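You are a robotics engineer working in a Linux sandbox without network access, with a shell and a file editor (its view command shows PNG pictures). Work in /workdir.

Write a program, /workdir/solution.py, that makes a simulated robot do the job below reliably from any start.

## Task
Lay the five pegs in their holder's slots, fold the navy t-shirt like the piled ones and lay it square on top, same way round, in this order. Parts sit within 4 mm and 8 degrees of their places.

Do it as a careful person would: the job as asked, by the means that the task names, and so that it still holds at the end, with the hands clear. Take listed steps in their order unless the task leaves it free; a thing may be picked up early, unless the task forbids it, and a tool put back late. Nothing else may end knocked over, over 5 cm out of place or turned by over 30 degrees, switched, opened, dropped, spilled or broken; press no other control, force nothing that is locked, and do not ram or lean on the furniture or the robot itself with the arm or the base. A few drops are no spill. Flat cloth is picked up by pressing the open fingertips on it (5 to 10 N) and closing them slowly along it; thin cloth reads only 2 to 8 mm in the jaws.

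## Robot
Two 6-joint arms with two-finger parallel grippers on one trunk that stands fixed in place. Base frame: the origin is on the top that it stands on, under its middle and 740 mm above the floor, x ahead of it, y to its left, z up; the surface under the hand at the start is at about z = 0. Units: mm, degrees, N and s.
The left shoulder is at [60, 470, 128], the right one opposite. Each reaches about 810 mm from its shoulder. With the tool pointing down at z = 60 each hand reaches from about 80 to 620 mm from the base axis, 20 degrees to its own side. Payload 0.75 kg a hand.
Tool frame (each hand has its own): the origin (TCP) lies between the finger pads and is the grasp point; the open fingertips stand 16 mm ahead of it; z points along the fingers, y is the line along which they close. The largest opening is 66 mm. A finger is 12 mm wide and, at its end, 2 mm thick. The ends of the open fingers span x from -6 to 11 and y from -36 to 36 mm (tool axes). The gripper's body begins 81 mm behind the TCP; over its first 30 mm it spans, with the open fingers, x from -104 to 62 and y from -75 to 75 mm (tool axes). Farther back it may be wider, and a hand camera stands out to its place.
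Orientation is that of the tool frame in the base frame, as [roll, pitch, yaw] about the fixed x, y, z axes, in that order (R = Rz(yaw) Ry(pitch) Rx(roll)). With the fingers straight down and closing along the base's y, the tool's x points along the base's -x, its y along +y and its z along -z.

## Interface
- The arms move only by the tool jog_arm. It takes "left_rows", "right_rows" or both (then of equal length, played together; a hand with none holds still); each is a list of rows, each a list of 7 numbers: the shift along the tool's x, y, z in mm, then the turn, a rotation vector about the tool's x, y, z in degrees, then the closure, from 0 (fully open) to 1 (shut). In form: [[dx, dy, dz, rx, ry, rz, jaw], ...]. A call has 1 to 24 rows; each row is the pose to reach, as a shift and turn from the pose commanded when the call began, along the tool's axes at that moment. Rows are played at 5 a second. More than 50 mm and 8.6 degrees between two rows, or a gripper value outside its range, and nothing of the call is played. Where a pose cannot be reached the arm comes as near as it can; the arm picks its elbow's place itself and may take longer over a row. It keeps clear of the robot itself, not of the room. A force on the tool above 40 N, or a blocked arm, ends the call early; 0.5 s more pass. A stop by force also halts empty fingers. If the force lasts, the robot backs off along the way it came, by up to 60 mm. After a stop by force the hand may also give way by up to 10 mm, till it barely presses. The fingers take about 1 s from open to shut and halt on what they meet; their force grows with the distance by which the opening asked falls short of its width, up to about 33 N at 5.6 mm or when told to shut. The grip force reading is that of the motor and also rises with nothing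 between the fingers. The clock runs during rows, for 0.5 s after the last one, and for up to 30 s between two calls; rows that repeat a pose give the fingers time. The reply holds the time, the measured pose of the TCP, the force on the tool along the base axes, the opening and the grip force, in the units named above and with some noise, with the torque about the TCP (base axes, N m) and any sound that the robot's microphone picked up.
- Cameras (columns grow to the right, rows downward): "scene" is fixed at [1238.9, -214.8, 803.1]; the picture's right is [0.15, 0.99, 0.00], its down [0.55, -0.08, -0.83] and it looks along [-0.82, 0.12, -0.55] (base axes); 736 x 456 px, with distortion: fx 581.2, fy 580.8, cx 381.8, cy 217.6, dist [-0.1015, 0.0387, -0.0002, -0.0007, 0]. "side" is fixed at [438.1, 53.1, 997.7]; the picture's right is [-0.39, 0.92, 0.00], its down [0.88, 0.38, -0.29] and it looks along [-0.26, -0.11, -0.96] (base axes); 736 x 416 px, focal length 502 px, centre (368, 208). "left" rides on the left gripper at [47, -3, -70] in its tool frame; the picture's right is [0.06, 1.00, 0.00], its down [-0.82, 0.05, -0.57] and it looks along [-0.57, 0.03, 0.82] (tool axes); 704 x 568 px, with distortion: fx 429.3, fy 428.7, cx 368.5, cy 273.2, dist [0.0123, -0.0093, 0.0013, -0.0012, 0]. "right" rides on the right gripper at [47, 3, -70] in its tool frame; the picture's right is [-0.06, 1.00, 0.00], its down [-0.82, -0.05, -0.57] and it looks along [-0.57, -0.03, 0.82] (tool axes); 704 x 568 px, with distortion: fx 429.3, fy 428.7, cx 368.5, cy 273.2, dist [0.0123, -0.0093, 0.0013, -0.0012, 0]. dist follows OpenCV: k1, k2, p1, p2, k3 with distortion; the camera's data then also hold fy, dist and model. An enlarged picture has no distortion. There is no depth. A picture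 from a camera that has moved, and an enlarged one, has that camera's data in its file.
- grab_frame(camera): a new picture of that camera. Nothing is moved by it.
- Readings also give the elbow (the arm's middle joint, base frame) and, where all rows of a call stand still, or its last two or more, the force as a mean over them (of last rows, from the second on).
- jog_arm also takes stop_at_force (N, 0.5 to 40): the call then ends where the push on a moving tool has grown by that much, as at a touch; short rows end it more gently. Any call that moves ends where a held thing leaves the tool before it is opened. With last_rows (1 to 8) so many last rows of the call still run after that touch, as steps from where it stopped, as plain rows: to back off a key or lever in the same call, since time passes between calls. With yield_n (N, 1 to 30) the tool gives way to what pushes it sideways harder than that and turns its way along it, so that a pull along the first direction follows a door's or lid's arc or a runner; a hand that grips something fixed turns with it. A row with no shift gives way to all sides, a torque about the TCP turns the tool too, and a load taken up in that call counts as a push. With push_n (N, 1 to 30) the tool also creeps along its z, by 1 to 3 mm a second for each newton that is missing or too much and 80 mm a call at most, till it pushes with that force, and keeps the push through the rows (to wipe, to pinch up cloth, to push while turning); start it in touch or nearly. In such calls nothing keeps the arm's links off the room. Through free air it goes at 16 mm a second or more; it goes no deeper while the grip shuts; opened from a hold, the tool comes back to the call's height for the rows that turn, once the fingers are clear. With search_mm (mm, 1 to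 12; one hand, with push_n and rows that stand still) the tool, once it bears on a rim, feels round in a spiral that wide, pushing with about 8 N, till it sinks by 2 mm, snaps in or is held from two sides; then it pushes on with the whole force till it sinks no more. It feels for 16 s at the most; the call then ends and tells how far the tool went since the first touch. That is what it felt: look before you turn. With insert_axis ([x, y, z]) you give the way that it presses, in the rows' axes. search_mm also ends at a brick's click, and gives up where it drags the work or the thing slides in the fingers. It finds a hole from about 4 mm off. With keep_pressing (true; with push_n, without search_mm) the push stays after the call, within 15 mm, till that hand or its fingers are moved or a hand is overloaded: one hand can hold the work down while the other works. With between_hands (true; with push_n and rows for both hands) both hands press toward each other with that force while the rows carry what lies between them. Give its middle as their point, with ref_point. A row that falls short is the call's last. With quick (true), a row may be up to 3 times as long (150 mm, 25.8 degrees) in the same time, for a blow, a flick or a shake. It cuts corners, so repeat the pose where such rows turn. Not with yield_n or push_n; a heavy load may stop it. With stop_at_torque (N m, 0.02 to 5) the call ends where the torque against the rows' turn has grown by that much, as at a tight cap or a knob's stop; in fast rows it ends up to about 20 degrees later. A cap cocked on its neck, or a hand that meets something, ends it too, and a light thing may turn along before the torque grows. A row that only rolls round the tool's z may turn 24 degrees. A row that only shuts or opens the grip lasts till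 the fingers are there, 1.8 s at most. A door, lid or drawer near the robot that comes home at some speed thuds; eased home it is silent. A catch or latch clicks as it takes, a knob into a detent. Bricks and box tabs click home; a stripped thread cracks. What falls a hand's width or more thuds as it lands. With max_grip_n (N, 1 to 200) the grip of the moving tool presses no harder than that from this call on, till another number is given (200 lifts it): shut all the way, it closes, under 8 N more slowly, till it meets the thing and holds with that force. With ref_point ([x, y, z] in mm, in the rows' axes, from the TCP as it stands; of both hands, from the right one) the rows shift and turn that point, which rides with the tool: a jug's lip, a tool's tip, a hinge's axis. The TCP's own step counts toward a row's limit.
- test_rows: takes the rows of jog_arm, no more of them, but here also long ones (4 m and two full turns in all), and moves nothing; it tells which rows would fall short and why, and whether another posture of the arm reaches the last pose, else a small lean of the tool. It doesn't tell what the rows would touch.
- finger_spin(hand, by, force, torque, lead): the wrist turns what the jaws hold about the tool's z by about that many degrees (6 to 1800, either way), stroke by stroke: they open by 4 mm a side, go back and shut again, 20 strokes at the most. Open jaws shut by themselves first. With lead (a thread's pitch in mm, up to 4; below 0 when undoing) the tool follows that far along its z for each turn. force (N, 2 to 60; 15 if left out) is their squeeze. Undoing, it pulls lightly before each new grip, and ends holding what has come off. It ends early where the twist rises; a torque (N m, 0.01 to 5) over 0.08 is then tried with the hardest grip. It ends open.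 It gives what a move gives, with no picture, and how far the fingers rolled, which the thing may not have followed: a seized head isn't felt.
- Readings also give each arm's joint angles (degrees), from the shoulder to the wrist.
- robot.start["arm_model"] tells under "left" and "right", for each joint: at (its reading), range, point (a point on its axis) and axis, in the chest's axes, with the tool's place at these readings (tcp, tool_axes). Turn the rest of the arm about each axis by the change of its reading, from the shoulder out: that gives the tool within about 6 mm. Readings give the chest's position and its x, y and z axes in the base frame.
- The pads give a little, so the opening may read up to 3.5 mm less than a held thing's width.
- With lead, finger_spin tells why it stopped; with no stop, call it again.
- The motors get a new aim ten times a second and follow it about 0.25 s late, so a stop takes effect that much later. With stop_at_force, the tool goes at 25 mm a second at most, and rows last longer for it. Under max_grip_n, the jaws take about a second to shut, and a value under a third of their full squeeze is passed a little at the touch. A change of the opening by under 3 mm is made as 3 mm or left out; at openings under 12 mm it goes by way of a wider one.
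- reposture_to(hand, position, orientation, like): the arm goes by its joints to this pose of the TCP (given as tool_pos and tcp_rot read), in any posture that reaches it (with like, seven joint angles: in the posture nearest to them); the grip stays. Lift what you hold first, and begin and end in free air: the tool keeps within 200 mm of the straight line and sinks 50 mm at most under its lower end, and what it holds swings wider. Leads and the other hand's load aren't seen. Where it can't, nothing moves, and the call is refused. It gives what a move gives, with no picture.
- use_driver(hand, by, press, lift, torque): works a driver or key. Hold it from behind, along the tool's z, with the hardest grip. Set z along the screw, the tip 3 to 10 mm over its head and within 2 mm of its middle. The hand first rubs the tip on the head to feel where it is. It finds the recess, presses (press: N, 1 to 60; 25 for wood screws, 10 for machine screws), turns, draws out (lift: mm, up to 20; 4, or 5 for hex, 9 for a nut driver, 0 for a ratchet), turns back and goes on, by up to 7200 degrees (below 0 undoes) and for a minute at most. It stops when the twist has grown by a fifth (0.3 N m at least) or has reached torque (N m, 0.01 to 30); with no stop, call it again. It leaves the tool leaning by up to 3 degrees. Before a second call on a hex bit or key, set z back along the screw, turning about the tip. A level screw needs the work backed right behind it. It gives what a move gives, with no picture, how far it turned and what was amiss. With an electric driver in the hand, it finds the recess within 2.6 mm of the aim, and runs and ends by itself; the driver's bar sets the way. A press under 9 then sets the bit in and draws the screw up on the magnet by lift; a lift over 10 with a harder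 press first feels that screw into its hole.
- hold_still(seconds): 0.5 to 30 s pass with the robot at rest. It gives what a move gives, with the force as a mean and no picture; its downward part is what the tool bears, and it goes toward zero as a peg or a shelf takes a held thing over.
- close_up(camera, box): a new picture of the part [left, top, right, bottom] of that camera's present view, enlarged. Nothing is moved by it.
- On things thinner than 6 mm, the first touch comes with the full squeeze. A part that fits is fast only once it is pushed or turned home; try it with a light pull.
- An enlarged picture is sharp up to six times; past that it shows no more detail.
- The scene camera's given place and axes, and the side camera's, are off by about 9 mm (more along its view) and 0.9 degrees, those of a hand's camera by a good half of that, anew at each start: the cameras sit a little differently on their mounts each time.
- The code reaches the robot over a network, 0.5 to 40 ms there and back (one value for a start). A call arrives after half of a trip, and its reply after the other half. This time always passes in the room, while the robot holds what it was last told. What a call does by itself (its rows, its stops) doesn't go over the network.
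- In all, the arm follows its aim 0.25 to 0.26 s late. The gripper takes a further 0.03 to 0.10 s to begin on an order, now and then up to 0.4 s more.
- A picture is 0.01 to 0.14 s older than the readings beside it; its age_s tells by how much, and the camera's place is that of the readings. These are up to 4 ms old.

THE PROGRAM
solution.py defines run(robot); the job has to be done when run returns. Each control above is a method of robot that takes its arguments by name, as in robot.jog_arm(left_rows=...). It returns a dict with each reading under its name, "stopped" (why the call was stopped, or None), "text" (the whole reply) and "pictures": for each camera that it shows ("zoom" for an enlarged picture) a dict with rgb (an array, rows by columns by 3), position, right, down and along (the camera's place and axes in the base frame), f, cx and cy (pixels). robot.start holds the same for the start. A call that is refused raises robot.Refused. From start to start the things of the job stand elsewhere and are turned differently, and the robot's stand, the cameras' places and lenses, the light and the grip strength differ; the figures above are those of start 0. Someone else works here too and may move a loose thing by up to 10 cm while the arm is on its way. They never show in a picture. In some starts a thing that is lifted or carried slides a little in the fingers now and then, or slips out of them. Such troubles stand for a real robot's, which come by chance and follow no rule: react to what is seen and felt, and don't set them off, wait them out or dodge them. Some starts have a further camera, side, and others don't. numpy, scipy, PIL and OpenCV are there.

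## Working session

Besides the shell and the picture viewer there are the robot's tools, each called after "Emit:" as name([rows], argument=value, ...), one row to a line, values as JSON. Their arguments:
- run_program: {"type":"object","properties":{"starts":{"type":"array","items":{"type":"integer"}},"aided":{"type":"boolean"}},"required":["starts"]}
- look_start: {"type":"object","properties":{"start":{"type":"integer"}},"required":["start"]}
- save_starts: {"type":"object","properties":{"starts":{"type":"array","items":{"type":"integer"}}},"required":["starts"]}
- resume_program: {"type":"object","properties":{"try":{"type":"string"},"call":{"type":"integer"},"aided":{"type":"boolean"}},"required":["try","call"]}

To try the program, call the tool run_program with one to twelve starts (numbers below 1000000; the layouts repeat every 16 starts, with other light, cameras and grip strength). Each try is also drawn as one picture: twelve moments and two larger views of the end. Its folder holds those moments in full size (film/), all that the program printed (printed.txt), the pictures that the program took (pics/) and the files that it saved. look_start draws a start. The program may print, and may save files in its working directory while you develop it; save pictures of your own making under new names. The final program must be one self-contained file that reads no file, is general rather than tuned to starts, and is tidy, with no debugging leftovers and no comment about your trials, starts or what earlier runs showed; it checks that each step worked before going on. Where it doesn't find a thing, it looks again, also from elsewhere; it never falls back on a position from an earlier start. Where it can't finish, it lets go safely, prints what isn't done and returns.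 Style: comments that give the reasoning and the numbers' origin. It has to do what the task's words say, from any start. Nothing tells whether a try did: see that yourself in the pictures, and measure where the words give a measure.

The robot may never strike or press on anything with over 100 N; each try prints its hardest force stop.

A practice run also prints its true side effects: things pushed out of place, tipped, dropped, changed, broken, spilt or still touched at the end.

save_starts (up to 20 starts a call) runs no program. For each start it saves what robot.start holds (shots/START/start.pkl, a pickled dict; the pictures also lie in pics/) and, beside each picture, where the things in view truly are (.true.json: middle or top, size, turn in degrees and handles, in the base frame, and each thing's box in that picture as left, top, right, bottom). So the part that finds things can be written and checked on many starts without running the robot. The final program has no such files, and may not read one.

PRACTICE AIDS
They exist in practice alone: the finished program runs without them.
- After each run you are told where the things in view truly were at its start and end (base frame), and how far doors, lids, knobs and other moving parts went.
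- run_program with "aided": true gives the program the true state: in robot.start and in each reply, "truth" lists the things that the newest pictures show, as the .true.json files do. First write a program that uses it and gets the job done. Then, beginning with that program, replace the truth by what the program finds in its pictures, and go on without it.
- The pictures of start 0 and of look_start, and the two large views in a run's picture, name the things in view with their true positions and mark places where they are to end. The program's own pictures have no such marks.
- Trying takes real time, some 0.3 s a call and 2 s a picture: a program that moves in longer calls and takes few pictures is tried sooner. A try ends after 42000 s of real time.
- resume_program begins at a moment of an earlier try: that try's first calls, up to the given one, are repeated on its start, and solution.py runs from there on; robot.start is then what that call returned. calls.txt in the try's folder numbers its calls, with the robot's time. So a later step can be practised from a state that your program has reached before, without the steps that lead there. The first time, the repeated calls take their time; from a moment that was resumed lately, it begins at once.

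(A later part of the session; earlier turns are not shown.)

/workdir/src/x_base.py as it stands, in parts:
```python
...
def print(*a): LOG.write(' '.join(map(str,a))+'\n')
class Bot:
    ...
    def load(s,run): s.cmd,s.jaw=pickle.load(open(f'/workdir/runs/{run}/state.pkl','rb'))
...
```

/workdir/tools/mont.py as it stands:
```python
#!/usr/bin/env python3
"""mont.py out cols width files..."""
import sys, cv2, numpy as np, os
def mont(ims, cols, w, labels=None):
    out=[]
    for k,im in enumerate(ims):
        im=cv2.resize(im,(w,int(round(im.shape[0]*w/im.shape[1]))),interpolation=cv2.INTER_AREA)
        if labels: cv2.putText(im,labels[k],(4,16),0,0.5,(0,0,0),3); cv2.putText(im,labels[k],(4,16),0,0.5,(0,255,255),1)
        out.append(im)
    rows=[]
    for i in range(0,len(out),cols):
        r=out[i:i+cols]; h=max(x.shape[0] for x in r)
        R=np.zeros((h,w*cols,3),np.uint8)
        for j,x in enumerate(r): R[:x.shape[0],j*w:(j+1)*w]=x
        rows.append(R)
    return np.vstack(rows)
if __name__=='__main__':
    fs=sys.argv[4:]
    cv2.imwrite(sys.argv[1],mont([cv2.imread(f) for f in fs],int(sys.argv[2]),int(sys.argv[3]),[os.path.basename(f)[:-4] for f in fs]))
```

View /workdir/v/a.png

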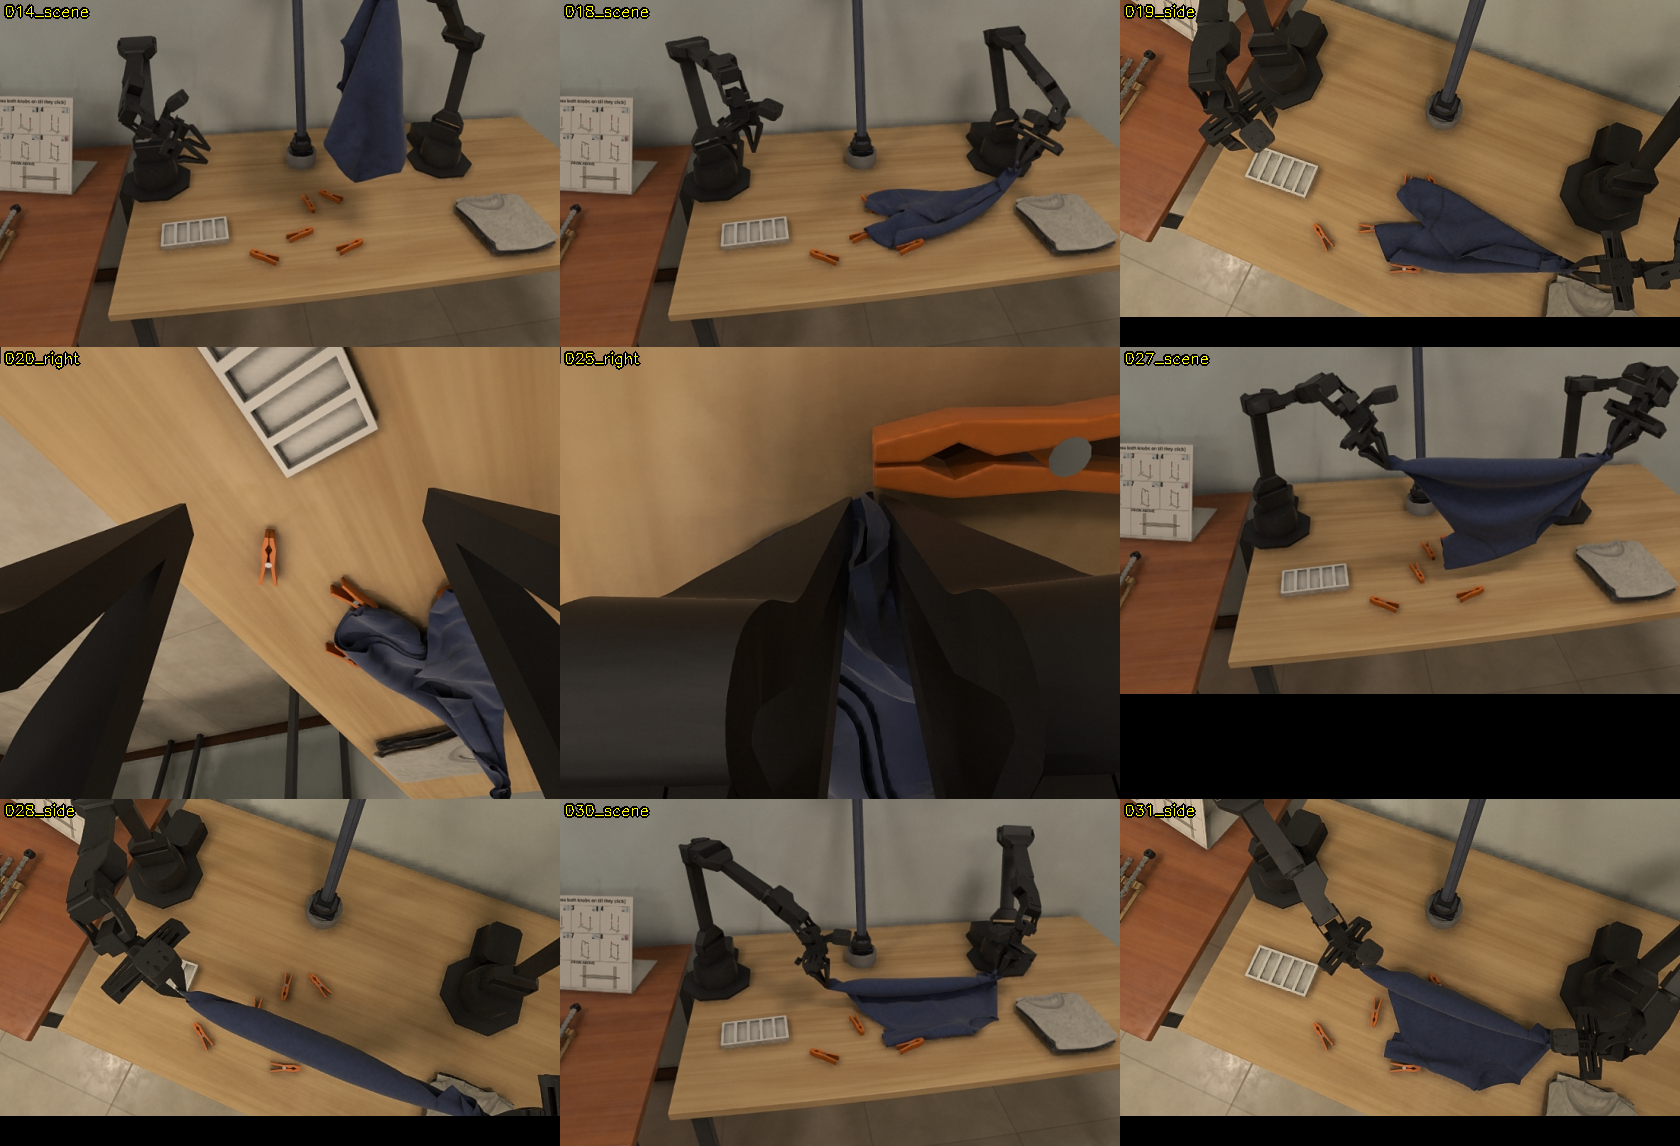

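```bash
cd /workdir; tools/mont.py v/a.png 4 480 $(for i in $(seq 0 15); do echo shots/$i/pics/000_scene.png; done); ls runs/009_start0/pics runs/009_start7/pics; tools/mont.py v/b.png 3 640 $(ls runs/009_start0/pics/*.png | grep -v 000_ | head -4) $(ls runs/008_start0/pics/*right.png | tail -3)
python3 - <<'E'
import pickle,numpy as np
for i in (0,3,7,12):
    d=pickle.load(open(f'shots/{i}/start.pkl','rb')); print(d['chest position'],d['chest axes'],list(d['pictures']))
print(d['arm_model']['right']); print(d.keys())
E
```

```text
runs/009_start0/pics:
000_left.json
000_left.png
000_right.json
000_right.png
000_scene.json
000_scene.png
000_side.json
000_side.png
070_right.json
070_right.png
072_right.json
072_right.png
074_right.json
074_right.png
080_right.json
080_right.png

runs/009_start7/pics:
000_left.json
000_left.png
000_right.json
000_right.png
000_scene.json
000_scene.png
000_side.json
000_side.png
070_right.json
070_right.png
072_right.json
072_right.png
074_right.json
074_right.png
080_right.json
080_right.png
[0.0, 0.0, 127.9] [[1.0, -0.0004, 0.0], [0.0004, 1.0, 0.0], [0.0, 0.0, 1.0]] ['scene', 'right', 'left', 'side']
[0.1, 0.1, 128.0] [[1.0, -0.0004, 0.0], [0.0004, 1.0, 0.0], [0.0, 0.0, 1.0]] ['scene', 'right', 'left', 'side']
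[-0.1, -0.1, 128.2] [[1.0, -0.0004, 0.0], [0.0004, 1.0, 0.0], [0.0, 0.0, 1.0]] ['scene', 'right', 'left', 'side']
[0.0, 0.0, 128.2] [[1.0, -0.0004, 0.0], [0.0004, 1.0, 0.0], [0.0, 0.0, 1.0]] ['scene', 'right', 'left', 'side']
{'at': [51.63, 14.85, 0.0, 70.1, 0.13, 96.27, 51.15], 'range': [[-175.0, 175.0], [-104.0, 70.0], [0.0, 0.0], [2.0, 178.0], [-175.0, 175.0], [-105.0, 126.0], [-175.0, 175.0]], 'point': [[60.0, -470.0, -48.0], [60.0, -470.0, 0.0], [60.0, -470.0, 0.0], [143.5, -364.6, 274.8], [267.1, -208.4, 292.4], [328.9, -130.3, 301.2], [327.4, -131.9, 196.4]], 'axis': [[0.0, 0.0, 1.0], [-0.784, 0.6207, 0.0], [0.0, 0.0, 0.0], [-0.784, 0.6207, 0.0], [0.6183, 0.781, 0.0881], [-0.7842, 0.6205, 0.0023], [-0.015, -0.0152, -0.9998]], 'slides': [False, False, False, False, False, False, False], 'tcp': [326.0, -133.3, 101.5], 'tool_axes': [[-0.9999, -0.0077, 0.0144], [-0.0079, 0.9999, -0.0151], [-0.0142, -0.0152, -0.9998]]}
dict_keys(['stopped', 'text', 'clock', 'left_tool_pos', 'left_tcp_rot', 'left_ft_force', 'left_torque', 'left_grip_width', 'left_finger_force', 'left_joint angles', 'left_elbow', 'right_tool_pos', 'right_tcp_rot', 'right_ft_force', 'right_torque', 'right_grip_width', 'right_finger_force', 'right_joint angles', 'right_elbow', 'chest position', 'chest axes', 'pictures', 'arm_model'])
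```

View /workdir/v/a.png

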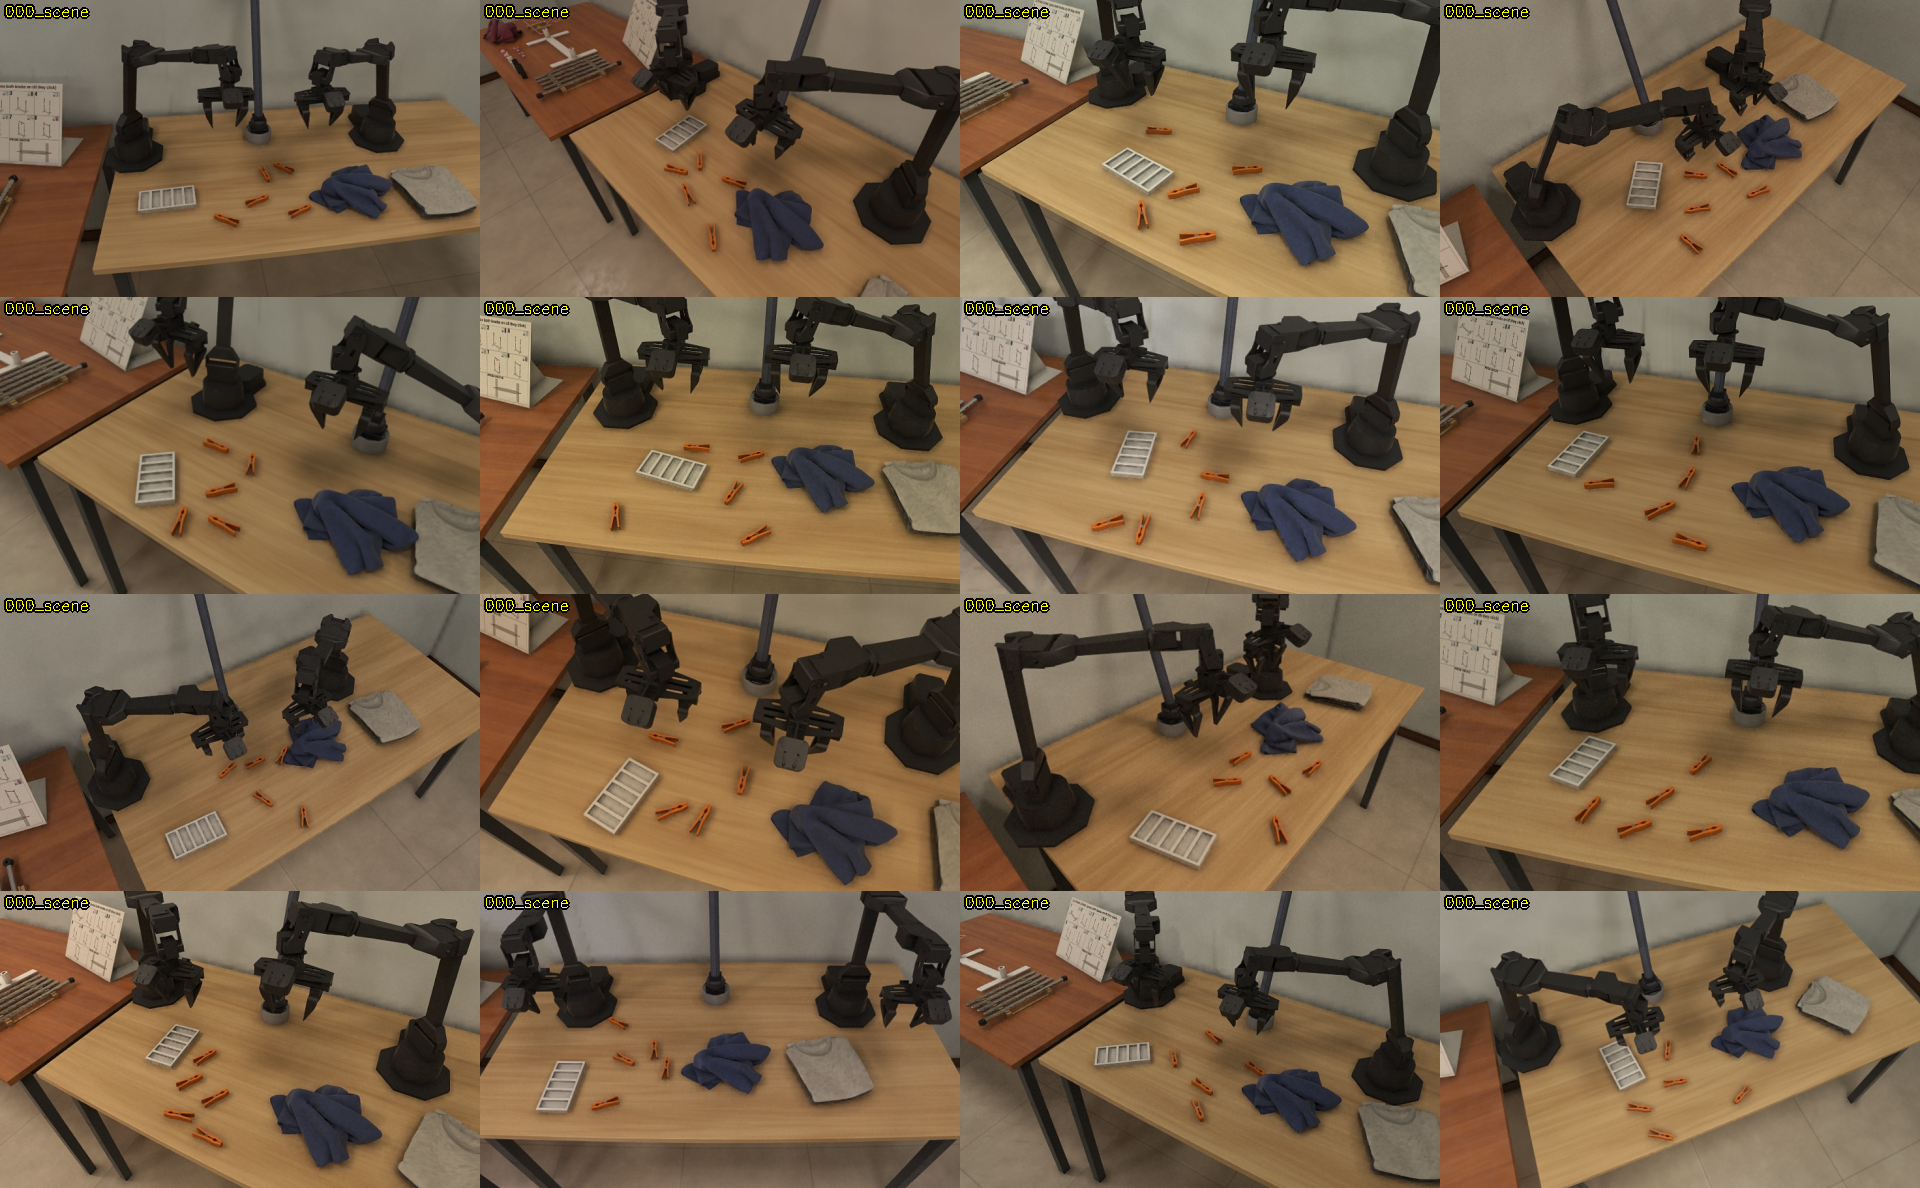

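View /workdir/v/b.png

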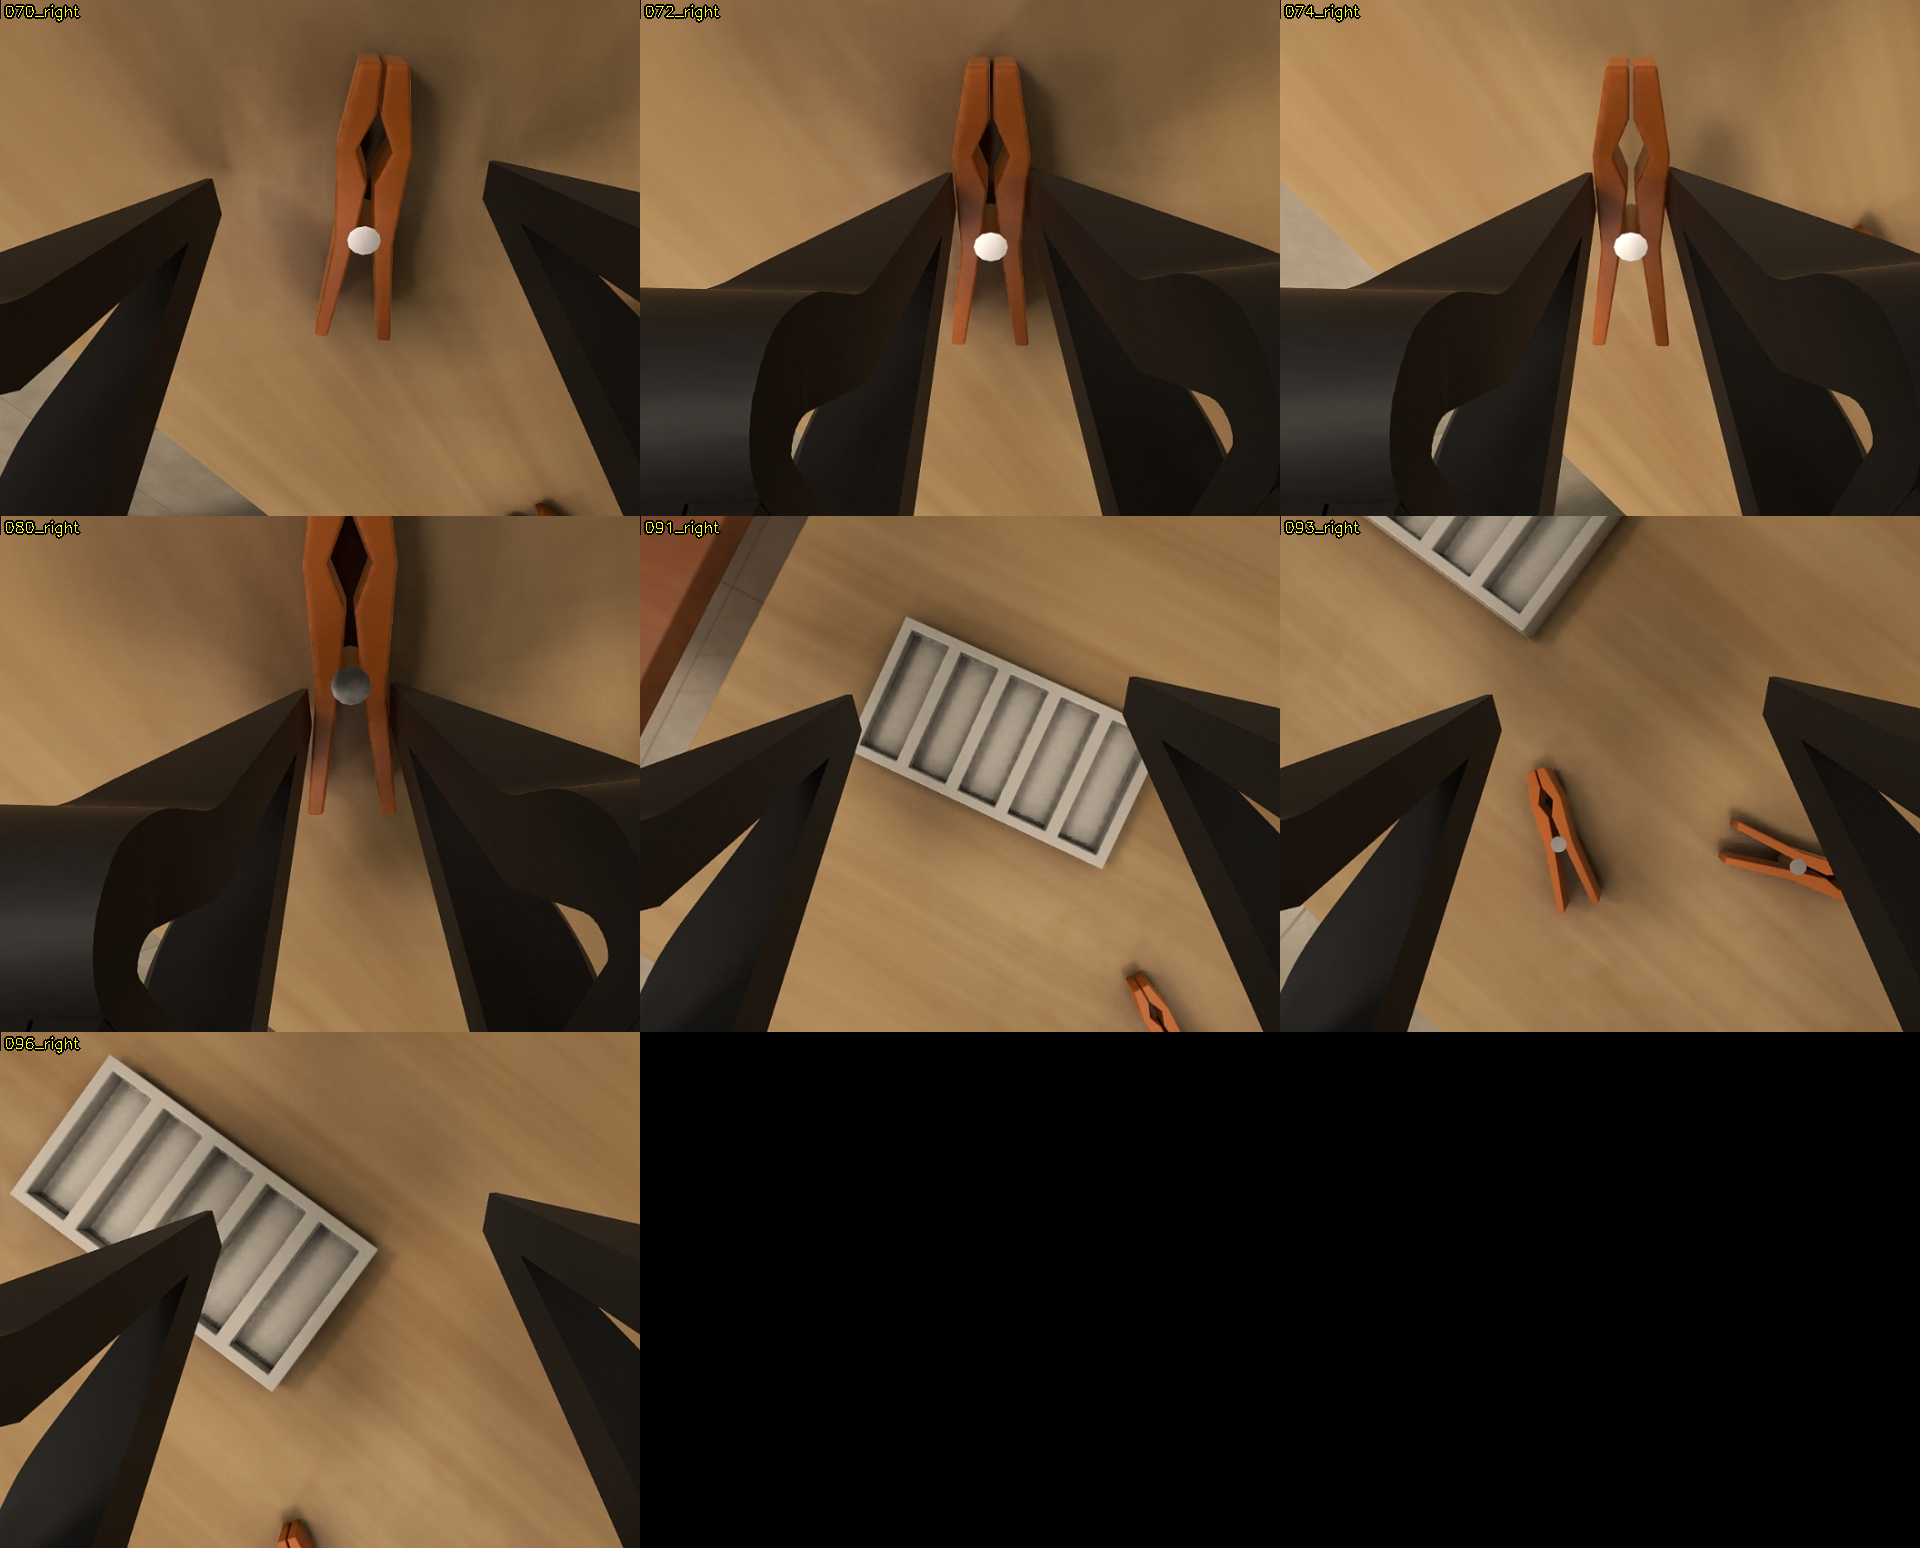

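```bash
cd /workdir; cat > tools/fit_sag.py <<'E'
import numpy as np, cv2, pickle
np.set_printoptions(precision=2,suppress=True,linewidth=200)
def frame(p=(0,0,0),t=(0,0,0)):
    T=np.eye(4); T[:3,:3]=cv2.Rodrigues(np.radians(np.asarray(t,float)))[0]; T[:3,3]=p; return T
AX=np.eye(3)[[2,1,1,2,1,2]]; LEN=[0,0,305.9,300,0,0]
def chain(q):
    T=np.eye(4); out=[]
    for l,a,v in zip(LEN,AX,q): T=T@frame((0,0,l),a*v); out.append(T)
    return out
def torques(q):
    F=chain(q); tau=np.zeros(6)
    for link,m,c in ((1,.8,(0,0,153,1)),(2,.8,(0,0,150,1)),(5,.9,(-15,0,70,1))):
        c=(F[link]@c)[:3]
        for j in range(link+1): tau[j]+=np.cross(c-F[j][:3,3],(0,0,-9.8e-3*m))@(F[j][:3,:3]@AX[j])
    return tau
for st in (0,7):
    D=pickle.load(open(f'runs/009_start{st}/data.pkl','rb'))
    M=[d for d in D if d[0]=='move']
    for j in range(6):
        A=np.array([[1,torques(d[2])[j],-np.tanh((d[2][j]-d[1][j])/.7)] for d in M]); y=np.array([d[3][j]-d[2][j] for d in M])
        x=np.linalg.lstsq(np.vstack([A,np.diag([.5,.02,0])]),np.r_[y,0,0,0],rcond=None)[0]; print(st,j,x,'res',(y-A@x).std().round(2),'tau',A[:,1].min().round(2),A[:,1].max().round(2))
    for a,b in zip(D,D[1:]):
        if b[0]=='hold': print('creep',b[3]-a[3],'err',a[3]-a[2])
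E
python3 tools/fit_sag.py; time python3 tools/cal2.py | grep -v '+sag+play\|dirplay'
```

```text
0 0 [-0.01  0.    0.36] res 0.35 tau 0.0 0.0
0 1 [0.4  0.05 0.59] res 0.38 tau 2.04 8.34
0 2 [0.02 0.16 0.7 ] res 0.42 tau 3.57 4.11
0 3 [-0.04  0.47  0.23] res 0.18 tau -0.12 0.12
0 4 [-0.33  1.56  0.28] res 0.3 tau 0.11 0.37
0 5 [ 0.04 -0.49  0.26] res 0.44 tau -0.05 0.04
creep [ 0.12 -0.12  0.23 -0.24  0.02  0.25] err [-0.8   0.66  0.15  0.52 -0.03 -0.78]
creep [-0.    0.11 -0.26 -0.11  0.14  0.04] err [ 0.07 -0.26  1.93  0.2  -0.35  0.14]
creep [ 0.02  0.05 -0.02  0.16  0.06 -0.17] err [-0.63 -0.32  1.    0.08 -0.15 -0.03]
creep [ 0.02 -0.13  0.23 -0.14 -0.15 -0.01] err [ 0.45  1.12 -0.13  0.06  0.67  0.22]
creep [ 0.02 -0.01 -0.28  0.23  0.26 -0.12] err [ 0.55  1.03  1.1  -0.27 -0.4   0.61]
creep [ 0.06 -0.02  0.07 -0.08 -0.13  0.09] err [-0.59  0.47 -0.27 -0.19  0.94 -0.73]
creep [-0.03  0.06 -0.23  0.58  0.13 -0.5 ] err [ 0.52  0.21  1.08 -0.69 -0.41  1.02]
creep [ 0.    0.03 -0.13  0.    0.09 -0.  ] err [ 0.08  1.35  1.16 -0.08 -0.33 -0.03]
7 0 [0.   0.   0.29] res 0.11 tau 0.0 0.0
7 1 [0.24 0.1  0.6 ] res 0.24 tau 2.04 8.34
7 2 [0.05 0.15 0.69] res 0.34 tau 3.57 4.11
7 3 [-0.06  0.6   0.25] res 0.15 tau -0.12 0.12
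7 4 [-0.09  0.64  0.25] res 0.24 tau 0.11 0.37
7 5 [ 0.03 -1.34  0.45] res 0.26 tau -0.05 0.04
creep [ 0.01 -0.06  0.1  -0.07  0.05  0.12] err [-0.27  0.67 -0.1   0.15  0.09 -0.43]
creep [-0.01  0.24 -0.42 -0.11  0.28  0.03] err [ 0.12  0.14  1.82  0.15 -0.83  0.4 ]
creep [ 0.06  0.21 -0.1   0.17  0.19  0.05] err [-0.05  0.08  0.76 -0.5   0.09  0.47]
creep [ 0.05 -0.15  0.18 -0.15  0.01  0.12] err [ 0.2   1.19 -0.23  0.21  0.35  0.04]
creep [-0.06 -0.01 -0.15  0.14  0.18 -0.19] err [ 0.3   1.1   1.02 -0.14  0.12  0.44]
creep [-0.07 -0.07  0.15  0.19 -0.33  0.02] err [ 0.49  0.42  0.12 -0.38  0.36  0.68]
creep [-0.07 -0.01  0.03  0.46 -0.06 -0.37] err [ 0.32  0.35  0.39 -0.66  0.25  0.7 ]
creep [-0.06 -0.04 -0.14  0.14  0.18 -0.23] err [ 0.38  1.35  1.23 -0.54 -0.21  0.8 ]
0 right 13 fk-read [0.61 0.27 0.46]
   off+cam rms px 0.7 off [ 1.5  0.9 -1.2 -3.4  1.4 -4.4] cam [-1.2 -4.8 -2.3  0.1 -0.  -0. ]
   +sag rms px 0.67 off [ 1.5  0.3 -1.6 -3.4  1.7 -4.4] cam [-1.5 -4.8 -0.2  0.1 -0.  -0. ]
   +sag+base rms px 0.62 off [ 0.7 -0.6 -1.4 -3.4  1.7 -4.4] cam [-0.6 -4.5 -1.1  0.2 -0.2 -0. ]
   all rms px 0.37 off [ 1.2 -0.4 -1.  -3.5  1.7 -3.9] cam [-0.7 -3.7 -0.3  0.1 -0.1 -0. ] sag [ 0.   0.1  0.   1.1 -0.3  0. ] base [ 2.3  3.1 -1.3 -0.2  0.3] play [-0.  -0.  -0.1 -0.1 -0.   0.5] dp [-0.1 -0.  -0.  -0.1  0.1 -0.1]
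5 right 15 fk-read [0.22 0.3  0.46]
   off+cam rms px 0.54 off [ 0.3 -0.  -0.2 -1.2  2.6  0. ] cam [-0.2 -0.9  9.3 -0.1 -0.2  0. ]
   +sag rms px 0.65 off [-0.4  1.6 -1.  -1.2  2.4  0. ] cam [-0.3 -0.6  6.6 -0.1 -0.1  0. ]
   +sag+base rms px 0.43 off [ 0.7  0.1  0.7 -1.2  2.4  0.3] cam [ 0.9 -0.1  7.7 -0.1 -0.2  0. ]
   all rms px 0.34 off [ 0.7 -0.3  0.3 -1.2  2.3  0.4] cam [ 1.1  0.5  5.7 -0.  -0.2  0. ] sag [ 0.   0.   0.1 -0.3 -1.4 -0. ] base [10.7 -0.  -2.5  0.1 -0.1] play [-0.  -0.   0.  -0.   0.1 -0.5] dp [ 0.   0.   0.  -0.   0.  -0.1]
5 left 12 fk-read [0.42 0.57 0.65]
   off+cam rms px 0.46 off [-0.8 -0.1 -0.1  2.4 -0.  -2.2] cam [ 1.   2.1  0.2 -0.4 -0.1  0. ]
   +sag rms px 0.41 off [-0.9 -0.4 -0.3  2.5  0.2 -2.1] cam [ 0.1  1.6  1.3 -0.5  0.   0. ]
   +sag+base rms px 0.4 off [-1.  -0.3 -0.5  2.5  0.2 -2.2] cam [-0.   1.8  1.2 -0.5  0.   0. ]
   all rms px 0.3 off [-0.9 -0.  -0.1  2.4  0.2 -2. ] cam [ 0.   1.9  0.6 -0.4  0.1  0. ] sag [-0.  -0.   0.  -0.2 -1.5  0. ] base [-1.2  0.9  0.4 -0.  -0.1] play [-0. -0. -0.  0.  0.  0.] dp [ 0.  -0.  -0.  -0.  -0.1  0. ]
3 right 10 fk-read [0.31 0.34 0.45]
   off+cam rms px 0.49 off [-2.3 -0.3 -0.7  2.   3.4 -2.1] cam [ 5.4  3.6  1.2 -0.3 -0.1 -0.1]
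   +sag rms px 0.4 off [-2.1  0.4  1.8  1.9  3.5 -2.5] cam [ 6.3  2.9  0.2 -0.3 -0.2 -0.1]
   +sag+base rms px 0.38 off [-0.9  0.3  1.2  1.9  3.4 -2.3] cam [ 5.4  3.2  1.  -0.4 -0.  -0.1]
   all rms px 0.33 off [-1.   0.4  0.2  2.   3.5 -2.4] cam [ 5.1  3.2  0.1 -0.3  0.1 -0.1] sag [-0.  -0.1 -0.3  0.1 -0.1  0. ] base [ 7.  -1.9 -0.   0.2  0.2] play [-0.   0.   0.   0.  -0.1  0. ] dp [-0.   0.1 -0.  -0.  -0.1  0.1]
real	1m9.044s
user	1m22.011s
sys	0m0.761s
```

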